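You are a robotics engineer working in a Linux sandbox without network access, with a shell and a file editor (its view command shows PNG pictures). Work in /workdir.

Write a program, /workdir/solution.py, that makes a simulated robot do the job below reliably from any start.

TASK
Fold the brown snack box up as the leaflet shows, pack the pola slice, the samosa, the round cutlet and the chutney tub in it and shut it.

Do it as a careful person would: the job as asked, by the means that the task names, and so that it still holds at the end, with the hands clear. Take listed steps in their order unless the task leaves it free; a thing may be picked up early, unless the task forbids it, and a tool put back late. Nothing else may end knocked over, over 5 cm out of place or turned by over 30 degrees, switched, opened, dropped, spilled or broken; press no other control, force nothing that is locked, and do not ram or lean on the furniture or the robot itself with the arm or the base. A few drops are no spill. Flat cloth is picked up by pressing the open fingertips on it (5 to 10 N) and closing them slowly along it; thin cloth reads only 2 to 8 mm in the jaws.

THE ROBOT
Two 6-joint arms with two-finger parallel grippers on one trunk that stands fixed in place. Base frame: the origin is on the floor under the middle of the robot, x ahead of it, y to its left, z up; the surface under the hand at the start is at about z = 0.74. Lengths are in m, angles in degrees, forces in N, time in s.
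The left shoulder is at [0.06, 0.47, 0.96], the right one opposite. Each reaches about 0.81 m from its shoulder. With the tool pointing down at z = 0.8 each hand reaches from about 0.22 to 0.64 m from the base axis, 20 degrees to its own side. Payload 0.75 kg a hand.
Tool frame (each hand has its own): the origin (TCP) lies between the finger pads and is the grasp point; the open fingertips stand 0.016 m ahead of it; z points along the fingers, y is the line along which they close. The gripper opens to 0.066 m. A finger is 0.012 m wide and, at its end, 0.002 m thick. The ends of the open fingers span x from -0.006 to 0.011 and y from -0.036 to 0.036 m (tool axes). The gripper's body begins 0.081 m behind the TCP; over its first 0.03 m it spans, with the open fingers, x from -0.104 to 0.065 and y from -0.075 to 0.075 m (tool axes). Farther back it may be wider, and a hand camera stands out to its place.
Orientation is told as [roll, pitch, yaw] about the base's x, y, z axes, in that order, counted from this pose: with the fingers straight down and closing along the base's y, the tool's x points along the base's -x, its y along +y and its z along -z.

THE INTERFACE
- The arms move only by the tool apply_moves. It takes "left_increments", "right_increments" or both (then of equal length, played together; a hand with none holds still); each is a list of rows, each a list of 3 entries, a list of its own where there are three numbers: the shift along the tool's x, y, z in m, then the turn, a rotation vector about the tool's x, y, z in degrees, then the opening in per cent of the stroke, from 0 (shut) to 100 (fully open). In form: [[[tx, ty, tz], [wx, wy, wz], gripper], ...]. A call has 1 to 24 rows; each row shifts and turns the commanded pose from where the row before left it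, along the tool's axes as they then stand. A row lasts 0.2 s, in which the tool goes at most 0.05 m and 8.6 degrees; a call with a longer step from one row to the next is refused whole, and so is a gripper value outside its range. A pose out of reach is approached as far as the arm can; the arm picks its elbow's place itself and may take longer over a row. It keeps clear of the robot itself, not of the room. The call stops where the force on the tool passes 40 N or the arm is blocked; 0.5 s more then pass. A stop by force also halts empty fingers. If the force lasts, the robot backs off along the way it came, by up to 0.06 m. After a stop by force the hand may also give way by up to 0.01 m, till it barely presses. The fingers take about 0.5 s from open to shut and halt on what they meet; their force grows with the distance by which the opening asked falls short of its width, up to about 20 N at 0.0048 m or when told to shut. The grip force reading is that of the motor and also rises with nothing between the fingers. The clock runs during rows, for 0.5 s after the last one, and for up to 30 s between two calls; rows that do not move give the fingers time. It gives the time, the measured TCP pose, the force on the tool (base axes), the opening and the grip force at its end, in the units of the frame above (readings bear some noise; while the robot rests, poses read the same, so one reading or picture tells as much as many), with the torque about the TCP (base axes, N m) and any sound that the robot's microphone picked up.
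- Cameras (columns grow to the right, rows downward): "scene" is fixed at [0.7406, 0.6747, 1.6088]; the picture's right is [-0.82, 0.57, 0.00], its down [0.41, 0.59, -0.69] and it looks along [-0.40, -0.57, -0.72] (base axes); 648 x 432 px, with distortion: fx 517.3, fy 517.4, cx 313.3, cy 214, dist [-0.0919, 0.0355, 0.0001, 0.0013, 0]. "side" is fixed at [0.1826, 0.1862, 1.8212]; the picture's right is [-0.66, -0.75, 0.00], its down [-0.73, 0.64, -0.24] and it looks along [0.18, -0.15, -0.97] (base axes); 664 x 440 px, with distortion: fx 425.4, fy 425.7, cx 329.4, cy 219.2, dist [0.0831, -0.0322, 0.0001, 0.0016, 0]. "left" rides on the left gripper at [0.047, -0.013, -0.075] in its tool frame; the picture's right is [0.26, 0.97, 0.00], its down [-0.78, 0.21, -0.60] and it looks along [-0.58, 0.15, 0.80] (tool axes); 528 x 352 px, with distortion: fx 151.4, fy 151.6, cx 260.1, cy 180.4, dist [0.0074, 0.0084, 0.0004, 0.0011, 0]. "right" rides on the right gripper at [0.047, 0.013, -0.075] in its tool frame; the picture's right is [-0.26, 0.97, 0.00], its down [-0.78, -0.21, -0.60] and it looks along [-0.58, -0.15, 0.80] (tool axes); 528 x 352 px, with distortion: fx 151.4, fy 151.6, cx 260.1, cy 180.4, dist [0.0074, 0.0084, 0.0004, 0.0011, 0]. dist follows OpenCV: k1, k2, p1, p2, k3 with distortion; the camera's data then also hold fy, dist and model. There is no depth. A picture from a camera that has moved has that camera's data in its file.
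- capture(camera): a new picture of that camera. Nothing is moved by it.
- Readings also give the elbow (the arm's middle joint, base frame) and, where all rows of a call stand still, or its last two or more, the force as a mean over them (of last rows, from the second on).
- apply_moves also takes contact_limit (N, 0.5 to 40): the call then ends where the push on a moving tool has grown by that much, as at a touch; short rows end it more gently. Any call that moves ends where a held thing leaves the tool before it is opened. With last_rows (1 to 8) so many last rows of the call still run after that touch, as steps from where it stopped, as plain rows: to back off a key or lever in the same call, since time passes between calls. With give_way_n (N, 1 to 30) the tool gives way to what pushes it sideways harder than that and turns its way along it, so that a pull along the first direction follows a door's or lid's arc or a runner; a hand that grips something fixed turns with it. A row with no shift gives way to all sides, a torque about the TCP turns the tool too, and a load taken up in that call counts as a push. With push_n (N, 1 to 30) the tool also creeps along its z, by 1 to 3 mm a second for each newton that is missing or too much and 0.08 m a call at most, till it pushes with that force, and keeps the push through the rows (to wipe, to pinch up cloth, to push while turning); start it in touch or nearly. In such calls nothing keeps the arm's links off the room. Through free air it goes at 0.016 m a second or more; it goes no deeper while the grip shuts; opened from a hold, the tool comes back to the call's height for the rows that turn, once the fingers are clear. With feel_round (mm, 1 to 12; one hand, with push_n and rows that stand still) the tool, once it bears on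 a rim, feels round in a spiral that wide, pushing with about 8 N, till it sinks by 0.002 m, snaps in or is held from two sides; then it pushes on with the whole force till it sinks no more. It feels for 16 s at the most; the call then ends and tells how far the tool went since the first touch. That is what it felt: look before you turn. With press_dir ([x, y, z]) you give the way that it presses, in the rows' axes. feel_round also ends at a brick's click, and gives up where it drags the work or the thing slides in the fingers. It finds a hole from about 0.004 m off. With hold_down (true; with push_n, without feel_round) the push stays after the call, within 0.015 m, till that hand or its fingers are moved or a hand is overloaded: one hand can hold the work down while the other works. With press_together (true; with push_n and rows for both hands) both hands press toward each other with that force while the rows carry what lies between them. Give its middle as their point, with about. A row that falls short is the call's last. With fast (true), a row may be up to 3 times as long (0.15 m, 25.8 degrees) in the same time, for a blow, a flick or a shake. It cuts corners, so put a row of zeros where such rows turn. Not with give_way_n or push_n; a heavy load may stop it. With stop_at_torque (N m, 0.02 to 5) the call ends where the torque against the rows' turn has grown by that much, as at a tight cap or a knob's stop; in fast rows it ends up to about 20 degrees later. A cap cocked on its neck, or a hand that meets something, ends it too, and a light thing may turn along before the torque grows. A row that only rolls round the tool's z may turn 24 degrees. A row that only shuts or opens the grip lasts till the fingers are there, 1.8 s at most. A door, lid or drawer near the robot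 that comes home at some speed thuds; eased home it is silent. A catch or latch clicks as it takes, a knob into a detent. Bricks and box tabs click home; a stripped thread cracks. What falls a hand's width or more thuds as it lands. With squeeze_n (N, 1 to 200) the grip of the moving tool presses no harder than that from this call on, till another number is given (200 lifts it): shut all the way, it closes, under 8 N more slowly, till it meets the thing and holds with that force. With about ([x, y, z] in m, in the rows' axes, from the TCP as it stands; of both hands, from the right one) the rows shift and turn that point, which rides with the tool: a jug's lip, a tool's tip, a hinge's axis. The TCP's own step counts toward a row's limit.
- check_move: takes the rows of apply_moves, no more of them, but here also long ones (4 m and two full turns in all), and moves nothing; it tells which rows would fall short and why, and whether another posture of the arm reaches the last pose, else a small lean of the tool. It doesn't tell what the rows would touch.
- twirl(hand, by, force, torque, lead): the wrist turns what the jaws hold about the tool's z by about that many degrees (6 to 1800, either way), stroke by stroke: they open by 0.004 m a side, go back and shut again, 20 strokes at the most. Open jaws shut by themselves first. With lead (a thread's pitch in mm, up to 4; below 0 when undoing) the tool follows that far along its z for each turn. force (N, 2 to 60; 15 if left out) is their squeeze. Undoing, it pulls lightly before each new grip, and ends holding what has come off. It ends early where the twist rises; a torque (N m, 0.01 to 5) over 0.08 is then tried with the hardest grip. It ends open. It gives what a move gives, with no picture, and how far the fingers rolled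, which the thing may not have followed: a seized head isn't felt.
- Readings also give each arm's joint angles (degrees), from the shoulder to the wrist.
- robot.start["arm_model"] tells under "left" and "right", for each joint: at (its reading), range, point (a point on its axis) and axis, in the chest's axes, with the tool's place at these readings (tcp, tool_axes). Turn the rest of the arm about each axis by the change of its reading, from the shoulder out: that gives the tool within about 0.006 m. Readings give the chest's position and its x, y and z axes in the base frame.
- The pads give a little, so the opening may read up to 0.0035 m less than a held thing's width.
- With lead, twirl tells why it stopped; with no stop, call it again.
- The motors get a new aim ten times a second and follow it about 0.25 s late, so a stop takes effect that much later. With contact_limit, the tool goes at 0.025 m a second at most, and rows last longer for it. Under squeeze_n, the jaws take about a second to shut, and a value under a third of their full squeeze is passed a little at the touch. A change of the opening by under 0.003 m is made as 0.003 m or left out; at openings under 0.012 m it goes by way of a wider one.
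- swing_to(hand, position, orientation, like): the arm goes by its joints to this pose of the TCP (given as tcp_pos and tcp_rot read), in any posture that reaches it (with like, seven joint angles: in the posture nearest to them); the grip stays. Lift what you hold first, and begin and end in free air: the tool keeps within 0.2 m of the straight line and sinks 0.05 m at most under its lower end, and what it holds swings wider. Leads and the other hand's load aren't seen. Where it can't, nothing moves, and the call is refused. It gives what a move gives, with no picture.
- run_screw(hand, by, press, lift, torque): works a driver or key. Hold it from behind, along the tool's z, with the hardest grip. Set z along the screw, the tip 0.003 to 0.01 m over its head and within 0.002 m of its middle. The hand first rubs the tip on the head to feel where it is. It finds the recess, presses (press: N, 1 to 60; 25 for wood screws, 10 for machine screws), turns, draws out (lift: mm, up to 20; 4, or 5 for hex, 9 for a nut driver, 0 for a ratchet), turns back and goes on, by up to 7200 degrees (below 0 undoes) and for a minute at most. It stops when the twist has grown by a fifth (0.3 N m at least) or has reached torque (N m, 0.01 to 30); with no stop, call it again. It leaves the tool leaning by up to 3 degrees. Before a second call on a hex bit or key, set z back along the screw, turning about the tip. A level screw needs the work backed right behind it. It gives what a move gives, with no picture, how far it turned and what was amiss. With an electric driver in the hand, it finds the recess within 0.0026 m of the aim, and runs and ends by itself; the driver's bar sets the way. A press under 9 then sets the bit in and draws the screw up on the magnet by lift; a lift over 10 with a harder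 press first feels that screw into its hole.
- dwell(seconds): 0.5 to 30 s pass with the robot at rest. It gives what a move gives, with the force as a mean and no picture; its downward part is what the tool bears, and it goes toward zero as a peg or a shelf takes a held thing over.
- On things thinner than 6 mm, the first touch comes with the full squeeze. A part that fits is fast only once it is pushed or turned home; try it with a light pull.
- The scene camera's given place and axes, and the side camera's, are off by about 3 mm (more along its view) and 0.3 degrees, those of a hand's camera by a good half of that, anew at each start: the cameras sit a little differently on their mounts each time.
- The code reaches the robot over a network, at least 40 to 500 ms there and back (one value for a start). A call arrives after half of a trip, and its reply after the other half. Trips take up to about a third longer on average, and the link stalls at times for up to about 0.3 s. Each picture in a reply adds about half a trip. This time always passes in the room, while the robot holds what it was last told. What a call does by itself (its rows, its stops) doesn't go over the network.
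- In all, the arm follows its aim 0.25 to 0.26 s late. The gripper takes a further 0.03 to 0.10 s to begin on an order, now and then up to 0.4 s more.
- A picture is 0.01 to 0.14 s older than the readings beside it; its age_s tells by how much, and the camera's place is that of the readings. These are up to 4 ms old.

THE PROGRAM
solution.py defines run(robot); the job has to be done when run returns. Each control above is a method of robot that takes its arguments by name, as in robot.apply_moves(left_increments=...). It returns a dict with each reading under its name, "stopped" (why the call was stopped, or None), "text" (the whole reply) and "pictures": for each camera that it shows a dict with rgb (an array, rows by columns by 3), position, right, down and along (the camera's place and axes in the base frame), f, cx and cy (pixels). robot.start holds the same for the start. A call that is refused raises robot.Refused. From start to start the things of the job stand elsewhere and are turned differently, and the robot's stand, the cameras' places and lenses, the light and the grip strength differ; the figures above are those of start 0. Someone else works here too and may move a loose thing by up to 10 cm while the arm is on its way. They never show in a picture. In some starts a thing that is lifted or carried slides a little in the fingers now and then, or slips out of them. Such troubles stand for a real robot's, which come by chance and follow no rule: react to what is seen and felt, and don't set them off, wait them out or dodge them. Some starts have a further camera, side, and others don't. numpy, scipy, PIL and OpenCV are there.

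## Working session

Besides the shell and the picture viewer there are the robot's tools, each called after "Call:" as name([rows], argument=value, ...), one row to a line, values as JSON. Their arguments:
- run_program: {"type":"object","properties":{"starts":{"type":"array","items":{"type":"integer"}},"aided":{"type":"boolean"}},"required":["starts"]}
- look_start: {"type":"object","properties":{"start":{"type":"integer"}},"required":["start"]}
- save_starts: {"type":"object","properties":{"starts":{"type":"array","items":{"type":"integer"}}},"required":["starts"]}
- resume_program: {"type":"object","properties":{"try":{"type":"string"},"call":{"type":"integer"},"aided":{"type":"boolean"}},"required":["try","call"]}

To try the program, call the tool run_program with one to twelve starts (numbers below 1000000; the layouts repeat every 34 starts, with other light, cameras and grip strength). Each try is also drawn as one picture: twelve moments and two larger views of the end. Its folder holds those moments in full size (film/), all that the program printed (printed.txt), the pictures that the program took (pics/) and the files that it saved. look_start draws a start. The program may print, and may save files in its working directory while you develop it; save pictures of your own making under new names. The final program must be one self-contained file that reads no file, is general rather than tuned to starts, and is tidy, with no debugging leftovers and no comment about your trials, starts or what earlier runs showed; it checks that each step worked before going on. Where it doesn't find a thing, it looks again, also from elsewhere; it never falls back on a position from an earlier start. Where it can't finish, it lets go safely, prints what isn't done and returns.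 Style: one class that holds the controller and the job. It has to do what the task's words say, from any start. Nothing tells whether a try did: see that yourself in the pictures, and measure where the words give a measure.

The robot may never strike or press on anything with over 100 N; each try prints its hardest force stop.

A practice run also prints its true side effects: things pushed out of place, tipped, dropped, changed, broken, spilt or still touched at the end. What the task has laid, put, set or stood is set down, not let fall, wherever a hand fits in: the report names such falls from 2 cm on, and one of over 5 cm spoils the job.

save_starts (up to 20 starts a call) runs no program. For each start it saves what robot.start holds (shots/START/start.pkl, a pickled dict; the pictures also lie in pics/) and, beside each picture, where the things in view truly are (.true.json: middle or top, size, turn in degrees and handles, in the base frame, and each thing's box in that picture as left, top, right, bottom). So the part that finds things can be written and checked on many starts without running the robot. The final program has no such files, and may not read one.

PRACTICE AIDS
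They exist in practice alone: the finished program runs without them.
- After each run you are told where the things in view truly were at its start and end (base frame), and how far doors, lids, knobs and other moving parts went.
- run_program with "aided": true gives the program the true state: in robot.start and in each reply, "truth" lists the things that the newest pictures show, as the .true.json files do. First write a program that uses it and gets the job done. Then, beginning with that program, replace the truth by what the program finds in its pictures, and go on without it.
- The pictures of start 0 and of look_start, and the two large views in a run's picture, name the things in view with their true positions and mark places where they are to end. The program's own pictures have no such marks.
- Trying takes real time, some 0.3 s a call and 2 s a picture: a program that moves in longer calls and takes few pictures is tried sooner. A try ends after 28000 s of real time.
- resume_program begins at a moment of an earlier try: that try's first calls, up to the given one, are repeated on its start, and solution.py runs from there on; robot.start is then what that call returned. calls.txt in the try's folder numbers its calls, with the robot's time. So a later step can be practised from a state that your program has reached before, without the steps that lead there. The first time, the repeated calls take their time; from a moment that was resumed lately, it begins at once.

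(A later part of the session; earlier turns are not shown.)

Call:
run_program(starts=[25,31,2,3,7,16], aided=true)

```text
start 25: the program ran to its end; ended at 1711 s after 1029 calls; force stops 1, the hardest at 40 N; side effects: none; picture: runs/123_start25/film.png
truly, at the start (base frame, m): brown snack box middle [0.517, 0.215, 0.741], turned -20.0 degrees; pola slice middle [0.474, -0.352, 0.761], turned -174.0 degrees; brown snack box inside top [0.518, 0.217, 0.743], turned -20.0 degrees; samosa middle [0.464, -0.27, 0.759], turned -174.0 degrees; round cutlet middle [0.455, -0.186, 0.759], turned 6.0 degrees; chutney tub middle [0.446, -0.103, 0.761], turned -174.0 degrees; brown snack box left front ear middle [0.359, 0.138, 0.741], turned to -0.0 degrees (shut 90.0, open 0.0); brown snack box inner wall middle [0.454, 0.047, 0.741], turned to 0.0 degrees (shut 90.0, open 0.0); brown snack box wall top middle [0.463, 0.072, 0.741], turned to -0.0 degrees (shut 90.0, open 0.0); brown snack box front wall middle [0.473, 0.097, 0.741], turned to -0.0 degrees (shut 90.0, open 0.0); brown snack box left side middle [0.404, 0.257, 0.741], turned to 0.0 degrees (shut 90.0, open 0.0); small white board middle [0.46, -0.227, 0.745], turned -174.0 degrees; brown snack box right front ear middle [0.585, 0.054, 0.741], turned to -0.0 degrees (shut 90.0, open 0.0); brown snack box left back ear middle [0.448, 0.375, 0.741], turned to 0.0 degrees (shut 90.0, open 0.0); brown snack box right side middle [0.63, 0.173, 0.741], turned to 0.0 degrees (shut 90.0, open 0.0); brown snack box back wall middle [0.561, 0.333, 0.741], turned to -0.0 degrees (shut 90.0, open 0.0)
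truly, at the end (base frame, m): brown snack box middle [0.399, 0.082, 0.741], turned 0.0 degrees; brown snack box inside top [0.399, 0.084, 0.743], turned 0.0 degrees; small white board middle [0.462, -0.227, 0.745], turned -173.0 degrees
truly, parts that move: brown snack box left front ear turns from 90 (shut) to 0 (open) degrees: -0 at the start, -57.2 to 152.9 on the way, 89.6 at the end; brown snack box inner wall turns from 90 (shut) to 0 (open) degrees: 0 at the start, -0.3 to 119 on the way, 99 at the end; brown snack box wall top turns from 90 (shut) to 0 (open) degrees: -0 at the start, -1.1 to 86.4 on the way, 80.7 at the end; brown snack box front wall turns from 90 (shut) to 0 (open) degrees: -0 at the start, -0.2 to 90.5 on the way, 89.5 at the end; brown snack box left side turns from 90 (shut) to 0 (open) degrees: 0 at the start, 0 to 154.1 on the way, 90.6 at the end; brown snack box right front ear turns from 90 (shut) to 0 (open) degrees: -0 at the start, -29.1 to 154.1 on the way, 89.6 at the end; brown snack box left back ear turns from 90 (shut) to 0 (open) degrees: 0 at the start, -57.1 to 158.8 on the way, 89.5 at the end; brown snack box right side turns from 90 (shut) to 0 (open) degrees: 0 at the start, 0 to 147.1 on the way, 89.5 at the end

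start 31: the program ran to its end; ended at 93 s after 48 calls; force stops 0; side effects: none; picture: runs/123_start31/film.png
truly, at the start (base frame, m): brown snack box middle [0.474, 0.173, 0.741], turned -12.0 degrees; pola slice middle [0.681, -0.237, 0.761], turned -94.0 degrees; brown snack box inside top [0.475, 0.175, 0.743], turned -12.0 degrees; samosa middle [0.598, -0.233, 0.759], turned -94.0 degrees; round cutlet middle [0.514, -0.227, 0.759], turned 86.0 degrees; chutney tub middle [0.431, -0.222, 0.761], turned -94.0 degrees; brown snack box left front ear middle [0.331, 0.073, 0.741], turned to -0.0 degrees (shut 90.0, open 0.0); brown snack box left side middle [0.356, 0.198, 0.741], turned to 0.0 degrees (shut 90.0, open 0.0); brown snack box front wall middle [0.449, 0.05, 0.741], turned to -0.0 degrees (shut 90.0, open 0.0); brown snack box wall top middle [0.444, 0.023, 0.741], turned to -0.0 degrees (shut 90.0, open 0.0); small white board middle [0.556, -0.23, 0.745], turned -94.0 degrees; brown snack box inner wall middle [0.438, -0.003, 0.741], turned to 0.0 degrees (shut 90.0, open 0.0); brown snack box left back ear middle [0.382, 0.32, 0.741], turned to 0.0 degrees (shut 90.0, open 0.0); brown snack box back wall middle [0.5, 0.297, 0.741], turned to -0.0 degrees (shut 90.0, open 0.0); brown snack box right front ear middle [0.567, 0.024, 0.741], turned to -0.0 degrees (shut 90.0, open 0.0)
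truly, at the end (base frame, m): brown snack box middle [0.474, 0.173, 0.741], turned -12.0 degrees; pola slice middle [0.681, -0.237, 0.761], turned -94.0 degrees; brown snack box inside top [0.475, 0.175, 0.743], turned -12.0 degrees; samosa middle [0.598, -0.233, 0.759], turned -94.0 degrees; round cutlet middle [0.514, -0.227, 0.759], turned 86.0 degrees; chutney tub middle [0.431, -0.222, 0.761], turned -94.0 degrees; brown snack box left side middle [0.356, 0.198, 0.741], turned to 0.0 degrees (shut 90.0, open 0.0); brown snack box front wall middle [0.449, 0.05, 0.741], turned to -0.0 degrees (shut 90.0, open 0.0); brown snack box right side middle [0.593, 0.149, 0.741], turned to 0.0 degrees (shut 90.0, open 0.0); brown snack box back wall middle [0.5, 0.297, 0.741], turned to -0.0 degrees (shut 90.0, open 0.0); brown snack box wall top middle [0.444, 0.023, 0.741], turned to -0.0 degrees (shut 90.0, open 0.0); brown snack box left front ear middle [0.331, 0.073, 0.741], turned to -0.0 degrees (shut 90.0, open 0.0); brown snack box right front ear middle [0.567, 0.024, 0.741], turned to -0.0 degrees (shut 90.0, open 0.0); brown snack box inner wall middle [0.438, -0.003, 0.741], turned to 0.0 degrees (shut 90.0, open 0.0); brown snack box left back ear middle [0.382, 0.32, 0.741], turned to 0.0 degrees (shut 90.0, open 0.0); brown snack box right back ear middle [0.618, 0.272, 0.741], turned to 0.0 degrees (shut 90.0, open 0.0)
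truly, parts that move: brown snack box left front ear turns from 90 (shut) to 0 (open) degrees: -0 at the start, -0 to -0 on the way, -0 at the end; brown snack box left side turns from 90 (shut) to 0 (open) degrees: 0 at the start, 0 to 0 on the way, 0 at the end; brown snack box front wall turns from 90 (shut) to 0 (open) degrees: -0 at the start, -0 to -0 on the way, -0 at the end; brown snack box wall top turns from 90 (shut) to 0 (open) degrees: -0 at the start, -0 to -0 on the way, -0 at the end; brown snack box inner wall turns from 90 (shut) to 0 (open) degrees: 0 at the start, 0 to 0 on the way, 0 at the end; brown snack box left back ear turns from 90 (shut) to 0 (open) degrees: 0 at the start, 0 to 0 on the way, 0 at the end; brown snack box back wall turns from 90 (shut) to 0 (open) degrees: -0 at the start, -0 to -0 on the way, -0 at the end; brown snack box right front ear turns from 90 (shut) to 0 (open) degrees: -0 at the start, -0 to -0 on the way, -0 at the end

start 2: the program ran to its end; ended at 1361 s after 872 calls; force stops 0; side effects: none; picture: runs/123_start2/film.png
truly, at the start (base frame, m): brown snack box middle [0.443, 0.119, 0.741], turned 10.0 degrees; pola slice middle [0.556, -0.198, 0.761], turned -77.0 degrees; brown snack box inside top [0.443, 0.121, 0.743], turned 10.0 degrees; samosa middle [0.476, -0.218, 0.759], turned -77.0 degrees; round cutlet middle [0.394, -0.237, 0.759], turned 103.0 degrees; chutney tub middle [0.313, -0.256, 0.761], turned -77.0 degrees; brown snack box left side middle [0.324, 0.098, 0.741], turned to 0.0 degrees (shut 90.0, open 0.0); brown snack box left front ear middle [0.346, -0.027, 0.741], turned to -0.0 degrees (shut 90.0, open 0.0); brown snack box front wall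 middle [0.465, -0.005, 0.741], turned to -0.0 degrees (shut 90.0, open 0.0); brown snack box wall top middle [0.47, -0.032, 0.741], turned to -0.0 degrees (shut 90.0, open 0.0); small white board middle [0.435, -0.227, 0.745], turned -77.0 degrees; brown snack box inner wall middle [0.474, -0.058, 0.741], turned to 0.0 degrees (shut 90.0, open 0.0); brown snack box left back ear middle [0.303, 0.222, 0.741], turned to 0.0 degrees (shut 90.0, open 0.0); brown snack box back wall middle [0.422, 0.243, 0.741], turned to -0.0 degrees (shut 90.0, open 0.0); brown snack box right side middle [0.562, 0.14, 0.741], turned to 0.0 degrees (shut 90.0, open 0.0); brown snack box right front ear middle [0.584, 0.014, 0.741], turned to -0.0 degrees (shut 90.0, open 0.0)
truly, at the end (base frame, m): brown snack box middle [0.387, 0.023, 0.741], turned 0.0 degrees; pola slice middle [0.437, 0.07, 0.754], turned -106.0 degrees; brown snack box inside top [0.387, 0.025, 0.743], turned 0.0 degrees; round cutlet middle [0.427, -0.019, 0.752], turned -47.0 degrees; chutney tub middle [0.35, -0.015, 0.754], turned -62.0 degrees; small white board middle [0.435, -0.227, 0.745], turned -77.0 degrees; green napkin middle [0.638, -0.414, 0.763], its own corners [[0.653, -0.417, 0.741], [0.671, -0.31, 0.741], [0.606, -0.345, 0.754], [0.621, -0.533, 0.741]], 23% lying open; brown snack box wall top middle [0.387, -0.075, 0.79], turned to 81.8 degrees (shut 90.0, open 0.0)
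truly, parts that move: brown snack box left side turns from 90 (shut) to 0 (open) degrees: 0 at the start, 0 to 154 on the way, 89.8 at the end; brown snack box left front ear turns from 90 (shut) to 0 (open) degrees: -0 at the start, -56.6 to 152.2 on the way, 89.6 at the end; brown snack box front wall turns from 90 (shut) to 0 (open) degrees: -0 at the start, -0.2 to 90.5 on the way, 89.5 at the end; brown snack box wall top turns from 90 (shut) to 0 (open) degrees: -0 at the start, -1.2 to 97.9 on the way, 81.8 at the end; brown snack box inner wall turns from 90 (shut) to 0 (open) degrees: 0 at the start, 0 to 110.7 on the way, 98.5 at the end; brown snack box left back ear turns from 90 (shut) to 0 (open) degrees: 0 at the start, -56.6 to 158.1 on the way, 89.4 at the end; brown snack box back wall turns from 90 (shut) to 0 (open) degrees: -0 at the start, -0.7 to 90.5 on the way, 87.5 at the end; brown snack box right side turns from 90 (shut) to 0 (open) degrees: 0 at the start, 0 to 148.5 on the way, 89.6 at the end

start 3: the program ran to its end; ended at 1591 s after 917 calls; force stops 1, the hardest at 40 N; side effects: none; picture: runs/123_start3/film.png
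truly, at the start (base frame, m): brown snack box middle [0.351, 0.113, 0.741], turned 0.0 degrees; pola slice middle [0.344, -0.199, 0.761], turned 71.0 degrees; brown snack box inside top [0.351, 0.115, 0.743], turned 0.0 degrees; samosa middle [0.422, -0.225, 0.759], turned 71.0 degrees; round cutlet middle [0.502, -0.253, 0.759], turned -109.0 degrees; chutney tub middle [0.58, -0.28, 0.761], turned 71.0 degrees; brown snack box front wall middle [0.35, -0.012, 0.741], turned to -0.0 degrees (shut 90.0, open 0.0); brown snack box wall top middle [0.35, -0.04, 0.741], turned to -0.0 degrees (shut 90.0, open 0.0); brown snack box left side middle [0.23, 0.114, 0.741], turned to 0.0 degrees (shut 90.0, open 0.0); brown snack box right side middle [0.471, 0.113, 0.741], turned to 0.0 degrees (shut 90.0, open 0.0); brown snack box inner wall middle [0.35, -0.067, 0.741], turned to 0.0 degrees (shut 90.0, open 0.0); brown snack box left front ear middle [0.23, -0.013, 0.741], turned to -0.0 degrees (shut 90.0, open 0.0); brown snack box right front ear middle [0.471, -0.015, 0.741], turned to -0.0 degrees (shut 90.0, open 0.0); brown snack box back wall middle [0.351, 0.239, 0.741], turned to -0.0 degrees (shut 90.0, open 0.0); small white board middle [0.462, -0.239, 0.745], turned 71.0 degrees; brown snack box left back ear middle [0.231, 0.239, 0.741], turned to 0.0 degrees (shut 90.0, open 0.0)
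truly, at the end (base frame, m): brown snack box middle [0.379, 0.021, 0.741], turned -1.0 degrees; pola slice middle [0.417, 0.062, 0.754], turned -91.0 degrees; brown snack box inside top [0.379, 0.023, 0.743], turned -1.0 degrees; samosa middle [0.345, 0.062, 0.752], turned -7.0 degrees; small white board middle [0.462, -0.239, 0.745], turned 71.0 degrees; green napkin middle [0.588, -0.464, 0.763], its own corners [[0.603, -0.467, 0.741], [0.621, -0.36, 0.741], [0.556, -0.395, 0.754], [0.571, -0.583, 0.741]], 23% lying open; brown snack box wall top middle [0.378, -0.078, 0.79], turned to 80.9 degrees (shut 90.0, open 0.0); brown snack box front wall middle [0.378, -0.081, 0.766], turned to 89.5 degrees (shut 90.0, open 0.0)
truly, parts that move: brown snack box front wall turns from 90 (shut) to 0 (open) degrees: -0 at the start, -0.2 to 90.5 on the way, 89.5 at the end; brown snack box wall top turns from 90 (shut) to 0 (open) degrees: -0 at the start, -0.1 to 98.1 on the way, 80.9 at the end; brown snack box left side turns from 90 (shut) to 0 (open) degrees: 0 at the start, 0 to 149.8 on the way, 89.7 at the end; brown snack box right side turns from 90 (shut) to 0 (open) degrees: 0 at the start, 0 to 146.5 on the way, 89.6 at the end; brown snack box inner wall turns from 90 (shut) to 0 (open) degrees: 0 at the start, -0.6 to 115.6 on the way, 98.1 at the end; brown snack box left front ear turns from 90 (shut) to 0 (open) degrees: -0 at the start, -41.3 to 153.1 on the way, 89.6 at the end; brown snack box right front ear turns from 90 (shut) to 0 (open) degrees: -0 at the start, -27.9 to 151.8 on the way, 89.6 at the end; brown snack box back wall turns from 90 (shut) to 0 (open) degrees: -0 at the start, -0.6 to 90.5 on the way, 87.5 at the end

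start 7: the program ran to its end; ended at 1744 s after 876 calls; force stops 0; side effects: none; picture: runs/123_start7/film.png
truly, at the start (base frame, m): brown snack box middle [0.364, 0.141, 0.741], turned -1.0 degrees; pola slice middle [0.557, -0.161, 0.761], turned -72.0 degrees; brown snack box inside top [0.364, 0.143, 0.743], turned -1.0 degrees; samosa middle [0.478, -0.187, 0.759], turned -72.0 degrees; round cutlet middle [0.398, -0.212, 0.759], turned 108.0 degrees; chutney tub middle [0.319, -0.237, 0.761], turned -72.0 degrees; green napkin middle [0.588, -0.414, 0.763], its own corners [[0.603, -0.417, 0.741], [0.621, -0.31, 0.741], [0.556, -0.345, 0.754], [0.571, -0.533, 0.741]], 23% lying open; small white board middle [0.438, -0.2, 0.745], turned -72.0 degrees; brown snack box left side middle [0.243, 0.144, 0.741], turned to 0.0 degrees (shut 90.0, open 0.0); brown snack box front wall middle [0.361, 0.016, 0.741], turned to -0.0 degrees (shut 90.0, open 0.0); brown snack box wall top middle [0.36, -0.012, 0.741], turned to -0.0 degrees (shut 90.0, open 0.0); brown snack box left front ear middle [0.24, 0.017, 0.741], turned to -0.0 degrees (shut 90.0, open 0.0); brown snack box back wall middle [0.366, 0.267, 0.741], turned to -0.0 degrees (shut 90.0, open 0.0); brown snack box right side middle [0.484, 0.139, 0.741], turned to 0.0 degrees (shut 90.0, open 0.0); brown snack box inner wall middle [0.36, -0.039, 0.741], turned to 0.0 degrees (shut 90.0, open 0.0); brown snack box left back ear middle [0.246, 0.269, 0.741], turned to 0.0 degrees (shut 90.0, open 0.0)
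truly, at the end (base frame, m): brown snack box middle [0.389, 0.017, 0.741], turned 0.0 degrees; pola slice middle [0.427, 0.063, 0.754], turned -92.0 degrees; brown snack box inside top [0.389, 0.019, 0.743], turned 0.0 degrees; round cutlet middle [0.432, -0.024, 0.752], turned -43.0 degrees; chutney tub middle [0.35, -0.021, 0.754], turned -58.0 degrees; green napkin middle [0.588, -0.414, 0.763], its own corners [[0.603, -0.417, 0.741], [0.621, -0.31, 0.741], [0.556, -0.345, 0.754], [0.571, -0.533, 0.741]], 23% lying open; small white board middle [0.438, -0.2, 0.745], turned -72.0 degrees; brown snack box wall top middle [0.389, -0.081, 0.79], turned to 80.1 degrees (shut 90.0, open 0.0); brown snack box left front ear middle [0.321, -0.081, 0.766], turned to 89.6 degrees (shut 90.0, open 0.0); brown snack box front wall middle [0.389, -0.085, 0.766], turned to 89.5 degrees (shut 90.0, open 0.0)
truly, parts that move: brown snack box left side turns from 90 (shut) to 0 (open) degrees: 0 at the start, 0 to 148 on the way, 89.6 at the end; brown snack box front wall turns from 90 (shut) to 0 (open) degrees: -0 at the start, -0.2 to 90.6 on the way, 89.5 at the end; brown snack box wall top turns from 90 (shut) to 0 (open) degrees: -0 at the start, -0.9 to 95.6 on the way, 80.1 at the end; brown snack box left front ear turns from 90 (shut) to 0 (open) degrees: -0 at the start, -34 to 151.5 on the way, 89.6 at the end; brown snack box back wall turns from 90 (shut) to 0 (open) degrees: -0 at the start, -0.9 to 90.5 on the way, 87.5 at the end; brown snack box right side turns from 90 (shut) to 0 (open) degrees: 0 at the start, 0 to 146.4 on the way, 89.6 at the end; brown snack box inner wall turns from 90 (shut) to 0 (open) degrees: 0 at the start, 0 to 109.4 on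 the way, 99.1 at the end; brown snack box left back ear turns from 90 (shut) to 0 (open) degrees: 0 at the start, -33.9 to 154.3 on the way, 90 at the end

start 16: the program ran to its end; ended at 1450 s after 871 calls; force stops 1, the hardest at 40 N; side effects: none; picture: runs/123_start16/film.png
truly, at the start (base frame, m): brown snack box middle [0.348, 0.172, 0.741], turned 15.0 degrees; pola slice middle [0.387, -0.151, 0.761], turned 9.0 degrees; brown snack box inside top [0.347, 0.174, 0.743], turned 15.0 degrees; samosa middle [0.402, -0.233, 0.759], turned 9.0 degrees; round cutlet middle [0.416, -0.316, 0.759], turned -171.0 degrees; chutney tub middle [0.429, -0.398, 0.761], turned 9.0 degrees; small white board middle [0.409, -0.275, 0.745], turned 9.0 degrees; green napkin middle [0.588, -0.464, 0.763], its own corners [[0.603, -0.467, 0.741], [0.621, -0.36, 0.741], [0.556, -0.395, 0.754], [0.571, -0.583, 0.741]], 23% lying open; brown snack box front wall middle [0.381, 0.051, 0.741], turned to -0.0 degrees (shut 90.0, open 0.0); brown snack box wall top middle [0.388, 0.025, 0.741], turned to -0.0 degrees (shut 90.0, open 0.0); brown snack box inner wall middle [0.395, -0.001, 0.741], turned to 0.0 degrees (shut 90.0, open 0.0); brown snack box left front ear middle [0.265, 0.017, 0.741], turned to -0.0 degrees (shut 90.0, open 0.0); brown snack box left side middle [0.231, 0.14, 0.741], turned to 0.0 degrees (shut 90.0, open 0.0); brown snack box right front ear middle [0.498, 0.081, 0.741], turned to -0.0 degrees (shut 90.0, open 0.0); brown snack box right side middle [0.464, 0.204, 0.741], turned to 0.0 degrees (shut 90.0, open 0.0); brown snack box back wall middle [0.314, 0.294, 0.741], turned to -0.0 degrees (shut 90.0,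 open 0.0)
truly, at the end (base frame, m): brown snack box middle [0.377, 0.042, 0.741], turned 0.0 degrees; pola slice middle [0.434, 0.088, 0.754], turned -120.0 degrees; brown snack box inside top [0.377, 0.044, 0.743], turned 0.0 degrees; samosa middle [0.346, 0.078, 0.752], turned -150.0 degrees; round cutlet middle [0.42, -0.003, 0.752], turned 114.0 degrees; chutney tub middle [0.34, 0.004, 0.754], turned 54.0 degrees; small white board middle [0.409, -0.275, 0.745], turned 10.0 degrees; green napkin middle [0.588, -0.464, 0.763], its own corners [[0.603, -0.467, 0.741], [0.621, -0.36, 0.741], [0.556, -0.395, 0.754], [0.571, -0.583, 0.741]], 23% lying open
truly, parts that move: brown snack box front wall turns from 90 (shut) to 0 (open) degrees: -0 at the start, -0.2 to 90.6 on the way, 89.6 at the end; brown snack box wall top turns from 90 (shut) to 0 (open) degrees: -0 at the start, -1.1 to 97.6 on the way, 81.7 at the end; brown snack box inner wall turns from 90 (shut) to 0 (open) degrees: 0 at the start, -0.1 to 109.6 on the way, 98.8 at the end; brown snack box left front ear turns from 90 (shut) to 0 (open) degrees: -0 at the start, -32.7 to 153.6 on the way, 89.6 at the end; brown snack box left side turns from 90 (shut) to 0 (open) degrees: 0 at the start, 0 to 147.8 on the way, 89.5 at the end; brown snack box right front ear turns from 90 (shut) to 0 (open) degrees: -0 at the start, -35.3 to 152.7 on the way, 89.6 at the end; brown snack box right side turns from 90 (shut) to 0 (open) degrees: 0 at the start, 0 to 148.9 on the way, 89.5 at the end; brown snack box back wall turns from 90 (shut) to 0 (open) degrees: -0 at the start, -0.6 to 90.5 on the way, 87.5 at the end
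```

```bash
cd /workdir; for r in runs/123_*; do echo "## $r"; grep -E "TROUBLE|GAVE|DONE|Error|weak|~~|   [a-z_]+ <" $r/out.txt | cut -c1-130 | head -14;  grep -E "home" $r/out.txt | cut -c1-100; grep FIT $r/out.txt | tail -1 | cut -c1-100; grep dump $r/out.txt | tail -1; done
```

```text
## runs/123_start16
 72 TROUBLE Failure('the left arm was stopped') l 100,-1,29 e 0,0,0 F -1,1,4 o 43.3 fs=58 T=327,162,18
186 TROUBLE Failure('the left arm was stopped') l -84,-3,23 e 0,0,0 F 0,0,5 o 19.6 ns=97 T=406,258,-1
   ~~ 431 ['heard: click, click']
718 TROUBLE Failure('the samosa has moved') l -82,544,261 e -2,0,1 F 1,0,0 o 65.9 
    carry < pack < attempt
DONE
855 home 4 r -4,-91,61 e -1,-2,-3 F 1,-1,4 o 54.0 back=88 lid=94 tuck=86
869 BADFIT 336 0.91 d -1,0 0.3 back=86/88 tuck=76/84!
dump 869 step 13 real 1156s
## runs/123_start2
   ~~ 407 ['heard: click, click']
DONE
856 home 4 r -5,-91,62 e -2,-2,-2 F -2,-3,9 o 53.2 top=82 lid=94 tuck=84
870 BADFIT 258 0.80 d -4,0 0.2 back=87/88 tuck=70/84!
dump 870 step 13 real 1126s
## runs/123_start25
   weak 172 0.60 views 3
 99 TROUBLE Failure('the left arm was stopped') l 74,1,22 e 0,0,0 F 0,1,2 o 17.4 T=362,235,-19
   weak 128 0.51 views 2
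   weak 184 0.53 views 3
113 TROUBLE Failure('the left arm was stopped') l 42,31,19 e 0,0,0 F 1,0,4 o 65.5 fs=51 T=396,222,-20
   weak 180 0.60 views 3
   weak 182 0.57 views 3
   weak 263 0.58 views 3
490 TROUBLE Failure('the tabs of the front wall have not clicked') l 0,95,95 e 1,1,1 F 3,-2,-3 o 40.0 
    lock_front < attempt
551 TROUBLE Failure('the tabs of the front wall have not clicked') l 0,95,93 e 0,0,-1 F 3,-2,-1 o 40.0 
    lock_front < attempt
   ~~ 572 ['heard: click, click']
854 TROUBLE Failure('the samosa has moved') l -101,510,261 e -3,-2,1 F 0,-1,0 o 66.1 
1013 home 4 r -2,-89,62 e -2,0,-3 F 0,1,5 o 53.4 lid=94 tuck=86
1027 BADFIT 242 0.73 d -1,-2 -0.2 back=81/88! tuck=63/85!
dump 1027 step 13 real 1481s
## runs/123_start3
 51 TROUBLE Failure('the left arm was stopped') l 104,-4,29 e 0,0,0 F -3,3,2 o 52.0 fs=12 T=330,109,2
413 TROUBLE Failure('the right arm was stopped') l -5,48,17 e 0,0,0 F 0,1,3 o 40.3 front=88 top=97 inner=56 T=368,95,0
   ~~ 497 ['heard: click, click']
DONE
901 home 4 r -2,-89,60 e 1,0,-4 F 2,1,2 o 53.8 lid=94 tuck=85
915 BADFIT 322 0.85 d 1,0 0.2 back=85/88 lid=98/94 tuck=68/85!
dump 915 step 13 real 1251s
## runs/123_start31
   weak 91 0.60 views 1
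   weak 141 0.57 views 1
 24 TROUBLE Failure('the far side is out of reach') l 2,29,96 e -1,1,-4 F 1,0,0 o 66.1 T=474,173,-12
    fold_flap < raise_sides < attempt
 32 TROUBLE Failure('the far side is out of reach') l -1,-2,169 e -1,-2,-1 F -5,3,0 o 66.1 
    fold_flap < raise_sides < attempt
 40 TROUBLE Failure('the far side is out of reach') l 0,-4,168 e 0,-4,-2 F -5,3,0 o 66.1 
    fold_flap < raise_sides < attempt
 48 TROUBLE Failure('the far side is out of reach') l -2,-4,170 e -3,-4,0 F -6,3,-1 o 66.1 
    fold_flap < raise_sides < attempt
GAVE UP
 48 FIT 343 0.77 d 0,1 0.3 
dump 24 step 1 real 25s
## runs/123_start7
174 TROUBLE Failure('the left arm was stopped') l -84,-2,23 e 0,0,0 F 0,1,5 o 19.6 ns=98 T=414,258,0
   ~~ 423 ['heard: click, click']
711 TROUBLE Failure('the samosa has moved') l -86,562,261 e 0,-1,1 F 0,0,-1 o 66.0 
    carry < pack < attempt
DONE
860 home 4 r -3,-91,61 e 0,-2,-3 F 1,-1,5 o 54.4 lid=94 tuck=86 ns=89
874 BADFIT 328 0.89 d -1,-1 -0.3 back=85/88 tuck=74/85!
dump 874 step 13 real 1339s
```

```bash
cd /workdir && show(){ echo "## $1"; awk -v a=$2 -v b=$3 '($1+0>=a && $1+0<=b) || ($1=="!!" && $2>=a && $2<=b)' runs/$1/out.txt | cut -c1-${4:-125}; }; show 123_start16 66 72; show 123_start16 178 186; show 123_start7 166 174; show 123_start3 46 51;  show 123_start25 25 113
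```

```text
## 123_start16
 67 touch 0.0 (1, 0) 42 -3.0 l 117,-2,16 e -2,1,-2 F 0,-1,10 o 48.8 T=332,162,18
 68 press 18 l 117,-2,16 e -1,1,-2 F 2,-1,23 o 48.8 
 69 press 22 l 117,-2,16 e -1,1,-2 F 0,-2,26 o 48.8 
 70 pinch -2.7 l 117,-2,16 e -1,1,-2 F 0,0,25 o 48.5 
 71 rock l 100,-2,30 e -3,1,-2 F 0,-2,19 o 35.9 fs=71 T=329,162,18
   !! 72 apply_moves stopped in row 2 (left hand): the force on the tool passed its limit at 40 N (the readings []
 72 TROUBLE Failure('the left arm was stopped') l 100,-1,29 e 0,0,0 F -1,1,4 o 43.3 fs=58 T=327,162,18
## 123_start16
181 anchor 20 (-1, 0) 33 23 l -109,-5,18 e 1,-2,0 F -2,2,19 o 65.9 
183 curl 50,10,55 21 l -101,-4,24 e 0,-1,0 F -2,-1,23 o 53.6 ns=48
184 curl 73,25,48 20 l -92,-4,28 e -1,-1,0 F -1,-1,22 o 47.4 ns=71
185 curl 97,33,35 17 l -90,-3,26 e -7,0,0 F -9,4,24 o 32.2 ns=77 T=407,258,-1
   !! 186 apply_moves stopped in row 3 (left hand): the held thing left the tool; the commanded pose is now the measured one 
186 TROUBLE Failure('the left arm was stopped') l -84,-3,23 e 0,0,0 F 0,0,5 o 19.6 ns=97 T=406,258,-1
## 123_start7
169 anchor 20 (-1, 0) 33 20 l -111,-2,18 e -1,1,0 F -1,1,22 o 66.0 
171 curl 49,10,55 17 l -102,-2,23 e -1,1,0 F -3,3,24 o 54.0 ns=48 T=404,256,-2
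172 curl 73,26,48 16 l -92,-2,28 e -1,1,0 F -4,3,22 o 47.4 ns=72
173 curl 97,33,35 13 l -90,-2,27 e -7,1,1 F -8,3,24 o 36.2 ns=77 T=412,258,0
   !! 174 apply_moves stopped in row 3 (left hand): the held thing left the tool; the commanded pose is now the measured one 
174 TROUBLE Failure('the left arm was stopped') l -84,-2,23 e 0,0,0 F 0,1,5 o 19.6 ns=98 T=414,258,0
## 123_start3
 47 touch 0.0 (1, 0) 42 -3.0 l 120,-4,16 e 1,-1,-2 F -2,2,7 o 52.1 T=341,111,1
 48 press 18 l 120,-4,16 e 1,-1,-2 F -3,3,20 o 52.1 
 49 press 27 l 120,-4,16 e 1,-1,-2 F -4,2,27 o 52.1 
 50 pinch -3.2 l 120,-3,16 e 1,0,-1 F 4,5,30 o 51.8 
   !! 51 apply_moves stopped in row 9 (left hand): the force on the tool passed its limit at 40 N (the readings []
 51 TROUBLE Failure('the left arm was stopped') l 104,-4,29 e 0,0,0 F -3,3,2 o 52.0 fs=12 T=330,109,2
## 123_start25
 26 FIT 75 0.71 d 0,0 -0.6 
 32 FIT 343 0.73 d 0,-1 0.5 
 37 FIT 273 0.64 d 1,-1 0.5 
 41 touch 0.0 (1, 10) 37 -3.1 l 117,-1,17 e -2,0,0 F -3,1,7 o 52.2 T=411,225,-25
 42 press 18 l 117,0,17 e -2,0,-1 F 9,-2,15 o 51.9 
 43 press 27 l 117,0,17 e -2,0,-1 F 9,-1,24 o 51.9 
 44 pinch -2.9 l 115,-1,17 e -4,0,-1 F 8,0,24 o 51.6 T=409,225,-25
 45 rock l 85,-2,26 e -19,-1,-6 F 5,0,14 o 33.9 fs=6 T=395,229,-24
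 47 off l 112,-2,86 e -6,-1,1 F 0,0,-3 o 66.1 
 50 FIT 275 0.66 d 1,-1 0.1 fs=7/6
 55 FIT 269 0.62 d 1,-1 0.1 
 59 touch 0.0 (1, 10) 37 -3.0 l 118,-1,17 e -1,-1,-1 F -2,1,8 o 52.2 T=394,229,-24
 60 press 18 l 118,-1,17 e -1,0,-1 F 4,-1,18 o 52.2 
 61 press 27 l 118,-1,17 e -1,0,-1 F 2,0,26 o 52.2 
 62 pinch -2.9 l 118,-1,17 e -1,0,-1 F 11,1,29 o 51.9 
 63 rock l 97,-2,30 e -7,-1,-2 F 7,0,15 o 43.5 fs=45 T=384,230,-22
 65 off l 116,-1,83 e -2,0,-2 F -2,0,-2 o 63.8 fs=18
 68 FIT 276 0.69 d 1,-1 0.0 fs=19/18
 71 FIT 70 0.63 d 1,-2 0.1 
 73 touch 0.0 (1, 10) 37 -3.0 l 119,-1,17 e 0,0,-1 F -4,2,9 o 48.1 T=386,228,-22
 74 press 18 l 120,-1,17 e 1,0,-1 F -5,2,22 o 48.1 
 75 press 22 l 120,-1,17 e 1,0,-1 F 0,-1,24 o 48.1 
 76 pinch -3.0 l 120,-1,16 e 1,0,-1 F -3,1,24 o 47.0 
 77 rock l 104,-1,30 e 0,-1,-1 F 5,0,10 o 39.4 fs=60 T=384,228,-21
 79 off l 122,-3,82 e 2,-2,-3 F 0,0,-1 o 66.1 fs=28 T=382,229,-21
 82 FIT 268 0.65 d 1,-1 0.0 fs=30/28
 85 FIT 79 0.72 d 1,-1 0.1 
 92 anchor 19 (1, 10) 33 26 l 112,-2,17 e 1,-1,-1 F -3,3,16 o 66.1 
 94 curl 47,10,55 31 l 103,-1,23 e 1,0,-1 F 8,-1,13 o 53.9 fs=45
 95 curl 64,22,51 32 l 95,-1,27 e 0,0,-1 F 10,-1,17 o 48.7 fs=59 T=378,230,-20
 96 curl 81,33,46 32 l 89,-1,29 e 1,0,0 F 10,-2,17 o 44.1 fs=74 T=377,230,-20
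 97 curl 99,33,33 32 l 85,0,27 e 2,1,2 F 9,-1,20 o 34.8 fs=69 T=365,235,-20
 98 curl 116,33,19 32 l 74,1,22 e -2,2,0 F 2,1,21 o 18.3 fs=97 T=363,235,-19
   !! 99 apply_moves stopped in row 1 (left hand): the held thing left the tool; the commanded pose is now the measured one [
 99 TROUBLE Failure('the left arm was stopped') l 74,1,22 e 0,0,0 F 0,1,2 o 17.4 T=362,235,-19
105 FIT 178 0.58 d 0,-1 -0.3 fs=54/52
109 FIT 264 0.60 d 0,0 -0.3 fs=53/52
109 place blank 400,225 0.000 now 0.287 l -1,0,167 e 0,0,-2 F -4,1,-1 o 65.5 fs=52 T=340,240,-20
111 FIT 102 0.72 d -1,0 -0.1 
   !! 113 apply_moves stopped in row 13 (left hand): the force on the tool passed its limit at 40 N (the reading []
113 TROUBLE Failure('the left arm was stopped') l 42,31,19 e 0,0,0 F 1,0,4 o 65.5 fs=51 T=396,222,-20
```

```bash
cd /workdir && show(){ echo "## $1"; awk -v a=$2 -v b=$3 '($1+0>=a && $1+0<=b) || ($1=="!!" && $2>=a && $2<=b)' runs/$1/out.txt | sed 's/apply_moves stopped in//; s/the commanded.*//' | cut -c1-${4:-115}; }; show 123_start25 436 575
```

```text
## 123_start25
436 lower 0.33 r 4,-138,46 e -1,3,0 F -1,5,4 o 5.2 front=46 top=18
437 lower 0.50 r 4,-138,45 e -1,4,1 F -3,2,5 o 6.1 front=43 top=29
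438 lower 0.67 r 5,-141,40 e 0,1,-2 F -3,1,5 o 6.7 front=32 top=50 inner=18
439 lower 0.83 r 5,-142,35 e -1,1,-2 F -3,0,6 o 7.0 front=24 top=67 inner=17
440 lower 1.00 r 5,-146,22 e 0,-2,-9 F -4,-4,4 o 2.6 front=5 top=86 inner=19
441 dwell r 5,-146,22 e 0,-2,-9 F -4,-4,5 o 2.6 nfe=87
443 off r -5,-125,112 e 1,0,-1 F -1,-3,-2 o 65.8 front=24 top=48 inner=24
446 FIT 238 0.67 d 2,-1 -0.1 front=20/24 top=60/48!
449 FIT 80 0.89 d 2,2 -0.6 top=59/48!
452 roll 54 r -1,-180,50 e 0,0,-1 F -3,-4,2 o 53.6 top=50 inner=30
453 roll 54 r -1,-167,59 e 1,1,0 F -1,-4,3 o 53.6 front=34 top=54 inner=32
454 roll 54 r -2,-156,64 e 0,0,-1 F -2,-4,2 o 53.6 front=43 top=57 inner=33
455 roll 54 r -3,-140,66 e -2,2,-1 F -1,-6,2 o 53.6 front=45 top=64 inner=38
456 roll 54 r -4,-126,63 e -3,3,-3 F -2,-6,2 o 53.6 front=46 top=71 inner=42
457 roll 54 r -1,-122,54 e 0,-5,-8 F -3,-7,2 o 54.2 front=41 top=48 inner=31 T=402,125,0
458 roll 54 r 0,-113,45 e 1,-8,-11 F -1,-7,2 o 54.2 front=45
459 roll 37 r 1,-112,41 e 2,-15,-19 F -3,-7,1 o 37.4 front=54
460 roll 35 r 1,-110,39 e 2,-15,-19 F -6,-9,1 o 35.7 front=59 top=49 inner=33
461 roll 30 r 1,-108,39 e 2,-15,-17 F -8,-13,3 o 33.3 front=63 top=40 inner=44
462 roll 22 r 1,-98,43 e 3,-7,-8 F -4,-13,6 o 32.5 front=76 top=21 inner=48 nfe=89
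463 roll 39 r 3,-104,46 e 4,-9,-13 F 3,6,-5 o 38.6 front=65 top=42 inner=29
464 roll 49 r 5,-98,52 e 6,-10,-7 F -4,-10,2 o 49.3 front=68 top=45
465 roll 48 r 8,-100,46 e 9,-14,-11 F -3,-8,1 o 49.0 front=65 top=49 inner=30
466 roll 47 r 9,-100,43 e 10,-13,-10 F 0,0,3 o 46.1 top=51 inner=32
467 roll 41 r 10,-100,41 e 11,-14,-7 F -5,-10,4 o 41.5 front=68
468 roll 34 r 10,-95,42 e 12,-10,-2 F -3,-11,7 o 36.8 front=77 top=38 inner=35
469 roll 31 r 11,-94,43 e 12,-7,2 F 1,1,12 o 36.0 front=79 top=26 inner=45
470 roll 27 r 11,-94,43 e 12,-6,6 F 6,3,5 o 35.4 top=22 inner=48
471 pinch r 10,-101,39 e 4,-5,0 F -5,-12,2 o 34.2 front=72 top=28 inner=58 fbe=87
472 pinch r 10,-101,39 e 4,-5,0 F -5,-11,1 o 34.2 T=403,125,0
473 pinch r 11,-100,42 e 4,-3,3 F 0,2,3 o 34.5 front=71 top=22 inner=53
474 pinch r 11,-100,39 e 4,-3,0 F -6,-12,5 o 33.9 front=73 top=28 inner=56
475 pinch r 11,-100,39 e 4,-3,0 F -6,-12,5 o 33.9 
476 pinch r 11,-101,42 e 4,-4,3 F 0,2,5 o 34.2 front=69 top=24 inner=52
477 pinch r 10,-102,39 e 4,-5,0 F -7,-13,7 o 33.9 front=71 top=30 inner=56 T=403,126,0
478 pinch r 10,-102,39 e 4,-5,0 F -5,-12,6 o 33.6 
479 pinch r 11,-102,42 e 5,-5,2 F -1,1,6 o 33.6 front=69 top=21
480 pinch r 11,-101,39 e 4,-5,0 F -5,-13,9 o 33.3 front=71 top=28 inner=57
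481 pinch r 11,-101,39 e 4,-5,0 F -6,-13,9 o 33.3 
482 pinch r 11,-103,42 e 5,-5,2 F -2,-1,9 o 33.6 front=68 top=22 inner=54 nbe=89
483 pinch r 11,-101,40 e 4,-5,0 F -5,-13,12 o 33.3 front=72 top=27 inner=57
484 pinch r 11,-101,40 e 4,-5,0 F -6,-13,11 o 33.1 
485 pinch r 11,-103,42 e 5,-6,2 F -2,-1,9 o 33.3 front=68 top=22 inner=55
486 off r 10,-99,98 e 3,-2,-1 F 0,-1,-2 o 65.8 front=42 top=46 inner=31 nfe=87
489 FIT 231 0.67 d 2,-1 0.7 front=38/42 top=47/46 inner=34/31
490 TROUBLE Failure('the tabs of the front wall have not clicked') l 0,95,95 e 1,1,1 F 3,-2,-3 o 40.0 
496 FIT 187 0.73 d 1,-1 0.6 front=44/42 inner=26/31
500 FIT 309 0.75 d 1,-1 0.5 front=43/42
502 FIT 81 0.65 d 0,-1 0.5 
504 hold l 2,48,17 e 2,1,-1 F 0,-3,19 o 40.0 
508 FIT 119 0.90 d 1,0 0.4 
514 roll 54 r -4,-157,64 e 2,2,1 F -3,-4,3 o 53.9 top=50
515 roll 54 r -4,-149,65 e 2,0,0 F -2,-5,2 o 53.9 front=49 top=51
516 roll 54 r -5,-139,67 e 2,1,1 F -2,-6,1 o 53.9 front=57 top=52
517 roll 54 r -6,-129,65 e 1,1,0 F -2,-5,2 o 53.9 front=62 top=56 inner=34
518 roll 54 r -6,-120,62 e 0,1,-1 F -3,-5,3 o 53.9 front=66 top=62 inner=36
519 roll 54 r -6,-112,57 e 0,0,-2 F -2,-5,3 o 53.9 front=68 top=66 inner=39
520 roll 54 r -7,-105,52 e 0,0,-3 F -2,-6,4 o 53.9 front=74 top=68 inner=42 fs=88 nfe=88 ffe=95
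521 roll 37 r -7,-99,54 e -1,-2,-3 F -5,-6,9 o 37.4 top=66 inner=53 ns=91 fs=91 nfe=92 ffe=93
522 roll 35 r -7,-95,53 e -1,-1,-2 F -6,-4,9 o 36.2 front=78 top=59 inner=66 ns=92 fs=92 nfe=94 ffe=95
523 roll 30 r -7,-93,52 e -1,-1,0 F -7,-3,7 o 32.5 front=83 top=48 inner=83 nfe=89
524 roll 22 r -6,-92,48 e 1,-1,-1 F -6,-12,6 o 22.0 front=90 top=71 inner=74 fs=88 nfe=90 ffe=92
525 roll 39 r -5,-95,53 e 2,-1,-3 F 1,5,0 o 39.7 front=80 top=62 inner=58 nfe=89 ffe=89
526 roll 49 r -1,-91,56 e 6,-4,0 F -3,-7,3 o 48.7 front=76 top=60 inner=56 ffe=92
527 roll 48 r 0,-91,54 e 6,-4,0 F -5,-8,6 o 48.7 top=59 inner=64 fs=90 ffe=90
528 roll 47 r 0,-90,51 e 7,-3,2 F -1,1,7 o 45.8 front=78 top=55 inner=70
529 roll 41 r 1,-90,45 e 7,-4,1 F -3,-5,5 o 40.9 front=83 top=58 inner=75
530 roll 34 r 2,-87,42 e 8,-2,1 F 0,-2,5 o 33.1 front=89 top=69 inner=68 fs=88
   !! 531  row 2 (right hand): the held thing left the tool; 
535 roll 31 r -2,-89,37 e 4,-2,0 F 5,4,1 o 30.2 top=75 inner=70 ffe=91 T=402,126,0
536 roll 27 r -3,-89,37 e 4,-1,3 F 4,2,1 o 27.3 front=90 inner=72 ffe=92 T=402,127,0
   !! 537  row 3 (right hand): the held thing left the tool; 
541 pinch r -3,-93,37 e -4,4,0 F -5,-5,2 o 22.9 front=88 top=82 inner=78 ffe=90
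542 pinch r -2,-96,38 e -3,1,1 F -8,-11,5 o 9.9 front=90 top=69 inner=111 T=402,127,1
543 pinch r -1,-98,38 e -3,-1,2 F 0,3,3 o 8.1 top=60 inner=119 T=402,128,1
544 seat r -1,-96,37 e -3,1,1 F -7,-12,6 o 9.3 top=73 inner=107
545 bear 6 r -1,-96,37 e -3,1,1 F -6,-10,10 o 9.6 
546 bear 13 r -1,-96,37 e -2,1,1 F -2,-1,18 o 9.6 
547 bear 20 r -1,-96,37 e -2,1,1 F -2,-1,24 o 9.6 
549 off r 2,-99,91 e 1,-2,-5 F -1,-2,-2 o 65.5 
550 BADFIT 120 0.59 d 1,-4 -0.0 front=36/90! top=48/72! inner=60/106!
551 TROUBLE Failure('the tabs of the front wall have not clicked') l 0,95,93 e 0,0,-1 F 3,-2,-1 o 40.0 
558 FIT 174 0.72 d 1,-2 -0.2 front=91/90 top=76/72 inner=102/106
562 FIT 275 0.74 d 1,-2 -0.2 front=90/90
565 FIT 53 0.88 d 1,-1 -0.4 
572 bear 6 r 0,-97,67 e 0,1,-1 F 3,3,11 o 65.5 top=80 inner=99 fs=89
574 place lid 445,75 0.000 now 0.207 l -99,474,260 e -2,-1,0 F 1,2,0 o 66.1 front=90 T=402,127,1
```

```bash
cd /workdir && show(){ echo "## $1"; awk -v a=$2 -v b=$3 '($1+0>=a && $1+0<=b) || ($1=="!!" && $2>=a && $2<=b)' runs/$1/out.txt | sed 's/apply_moves stopped in//; s/the commanded.*//' | cut -c1-${4:-115}; }; show 123_start3 400 424;  show 123_start3 455 499; for s in 16 25 7; do sed -n '/packing the samosa/,/dump/p' runs/123_start$s/out.txt | grep -E "seen|again" | cut -c1-150; done
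```

```text
## 123_start3
   !! 400  row 2 (right hand): the held thing left the tool; 
404 roll 27 r 4,-90,39 e 1,-1,4 F 5,1,4 o 26.9 inner=47 T=369,95,0
   !! 405  row 3 (right hand): the held thing left the tool; 
   !! 409  row 3 (right hand): the held thing left the tool; 
   !! 413  row 3 (right hand): the held thing left the tool; 
413 TROUBLE Failure('the right arm was stopped') l -5,48,17 e 0,0,0 F 0,1,3 o 40.3 front=88 top=97 inner=56 T=368,9
423 FIT 348 0.95 d -2,1 0.3 front=51/52 inner=36/29!
## 123_start3
457 roll 20 r -1,-92,50 e 2,1,2 F 2,-2,9 o 20.5 top=94 ns=90 T=369,96,0
458 roll 36 r -6,-91,52 e -3,1,-4 F 4,9,0 o 36.8 front=85 top=83 inner=43 nfe=89 ffe=89
459 roll 46 r -3,-90,49 e 0,-3,-3 F -6,-7,3 o 45.8 inner=44
460 roll 46 r -2,-93,41 e 1,-5,-7 F 2,4,3 o 46.1 front=87 top=86 inner=52
461 roll 39 r -3,-88,40 e 0,-2,-5 F -3,-6,3 o 39.1 top=90 inner=47
462 roll 34 r -3,-87,40 e 0,-1,-3 F -3,-7,5 o 34.4 inner=48
   !! 463  row 2 (right hand): the held thing left the tool; 
467 roll 32 r -4,-87,37 e -1,-1,-4 F 5,6,-1 o 31.7 front=89 top=95
468 roll 30 r -4,-87,37 e -1,0,-1 F 4,4,4 o 30.2 front=90 nfe=91 ffe=91
469 roll 27 r -4,-87,37 e -1,1,1 F 4,1,3 o 28.0 inner=51
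   !! 470  row 3 (right hand): the held thing left the tool; 
474 pinch r -4,-91,37 e -1,6,2 F -3,-3,0 o 24.7 front=89 top=97 inner=61 nfe=90 ffe=90 T=369,97,0
475 pinch r -4,-92,38 e -1,5,3 F -2,-2,3 o 16.6 front=90 top=77 inner=89 fs=89 T=369,96,0
476 pinch r -4,-97,39 e -1,0,3 F 2,2,2 o 8.3 top=64 inner=116 T=369,97,0
477 seat r -4,-95,38 e -1,2,3 F -4,-5,3 o 9.2 top=77 inner=103 T=369,96,0
478 bear 6 r -4,-95,38 e -1,2,3 F -2,-4,9 o 9.4 
479 bear 13 r -4,-95,38 e -1,2,3 F -3,-6,16 o 9.4 top=78 inner=102
480 bear 20 r -4,-95,38 e -1,2,3 F -1,-4,21 o 9.5 
481 bear 24 r -4,-95,38 e -1,2,3 F -5,-6,24 o 9.5 
483 off r -4,-97,92 e -1,0,-4 F 0,0,-2 o 65.5 front=90 inner=100
486 FIT 300 0.87 d -1,1 0.4 front=90/90 top=76/79 inner=102/100
490 FIT 150 0.86 d -2,1 0.4 
497 bear 6 r -1,-94,68 e -1,0,0 F 3,4,10 o 65.6 top=81 inner=98
499 place lid 400,90 0.000 now 0.045 l -70,502,262 e -1,1,2 F 1,1,0 o 66.0 T=368,95,0
715 seen samosa namespace(score=0.8064783811569214, p=array([ 0.404, -0.234,  0.75 ]), yaw=96, inside=np.False_) r 22,-290,108 e 1,0,-2 F -3,-2,0 o 65
718 again None r 30,-288,68 e 0,-1,-1 F 1,0,1 o 65.9 
732 seen samosa namespace(score=0.8004125952720642, p=array([ 0.406, -0.164,  0.75 ]), yaw=96, inside=np.False_) r 25,-221,108 e -2,-1,-2 F -3,-3,0 o 
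735 again (array([-0.001, -0.001,  0.   ]), 3, 0.8012615442276001) r 36,-218,69 e 1,0,-1 F 2,0,0 o 65.9 
752 seen samosa namespace(score=0.8937172889709473, p=array([0.3434, 0.0914, 0.743 ]), yaw=64, inside=np.True_) r -49,20,95 e 0,0,-3 F 5,10,-2 o 65.9 
849 seen samosa namespace(score=0.7904487252235413, p=array([ 0.464, -0.266,  0.75 ]), yaw=32, inside=np.False_) r 63,-338,107 e 1,-2,-3 F -5,-2,0 o 6
854 again None r 58,-345,71 e -1,0,0 F 0,0,-2 o 65.8 
868 seen samosa namespace(score=0.7549919486045837, p=array([ 0.466, -0.328,  0.75 ]), yaw=32, inside=np.False_) r 66,-411,107 e -1,-1,-3 F -4,-2,0 o 
875 again (array([0.001, 0.001, 0.   ]), 7, 0.8119179606437683) r 67,-407,71 e 1,-1,0 F -4,-3,1 o 65.8 
899 seen samosa namespace(score=0.8455963134765625, p=array([0.3633, 0.1194, 0.743 ]), yaw=80, inside=np.True_) r -53,-3,89 e 1,-2,-5 F 5,8,-2 o 65.8 
705 seen samosa namespace(score=0.7611335515975952, p=array([ 0.47 , -0.184,  0.75 ]), yaw=16, inside=np.False_) r 79,-226,110 e 1,-3,0 F -4,-3,0 o 65
711 again None r 81,-214,70 e 0,0,1 F 4,2,-2 o 65.6 
725 seen samosa namespace(score=0.7654905319213867, p=array([ 0.52 , -0.176,  0.75 ]), yaw=24, inside=np.False_) r 123,-216,110 e -2,-2,0 F -6,-4,0 o 
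732 again (array([0.001, 0.002, 0.   ]), -6, 0.8050934672355652) r 138,-216,67 e 0,-1,-2 F 4,2,-1 o 65.6 
752 seen samosa namespace(score=0.864146888256073, p=array([0.345 , 0.0662, 0.743 ]), yaw=72, inside=np.True_) r -48,14,96 e -1,-2,-3 F 3,5,-1 o 66.0 
```

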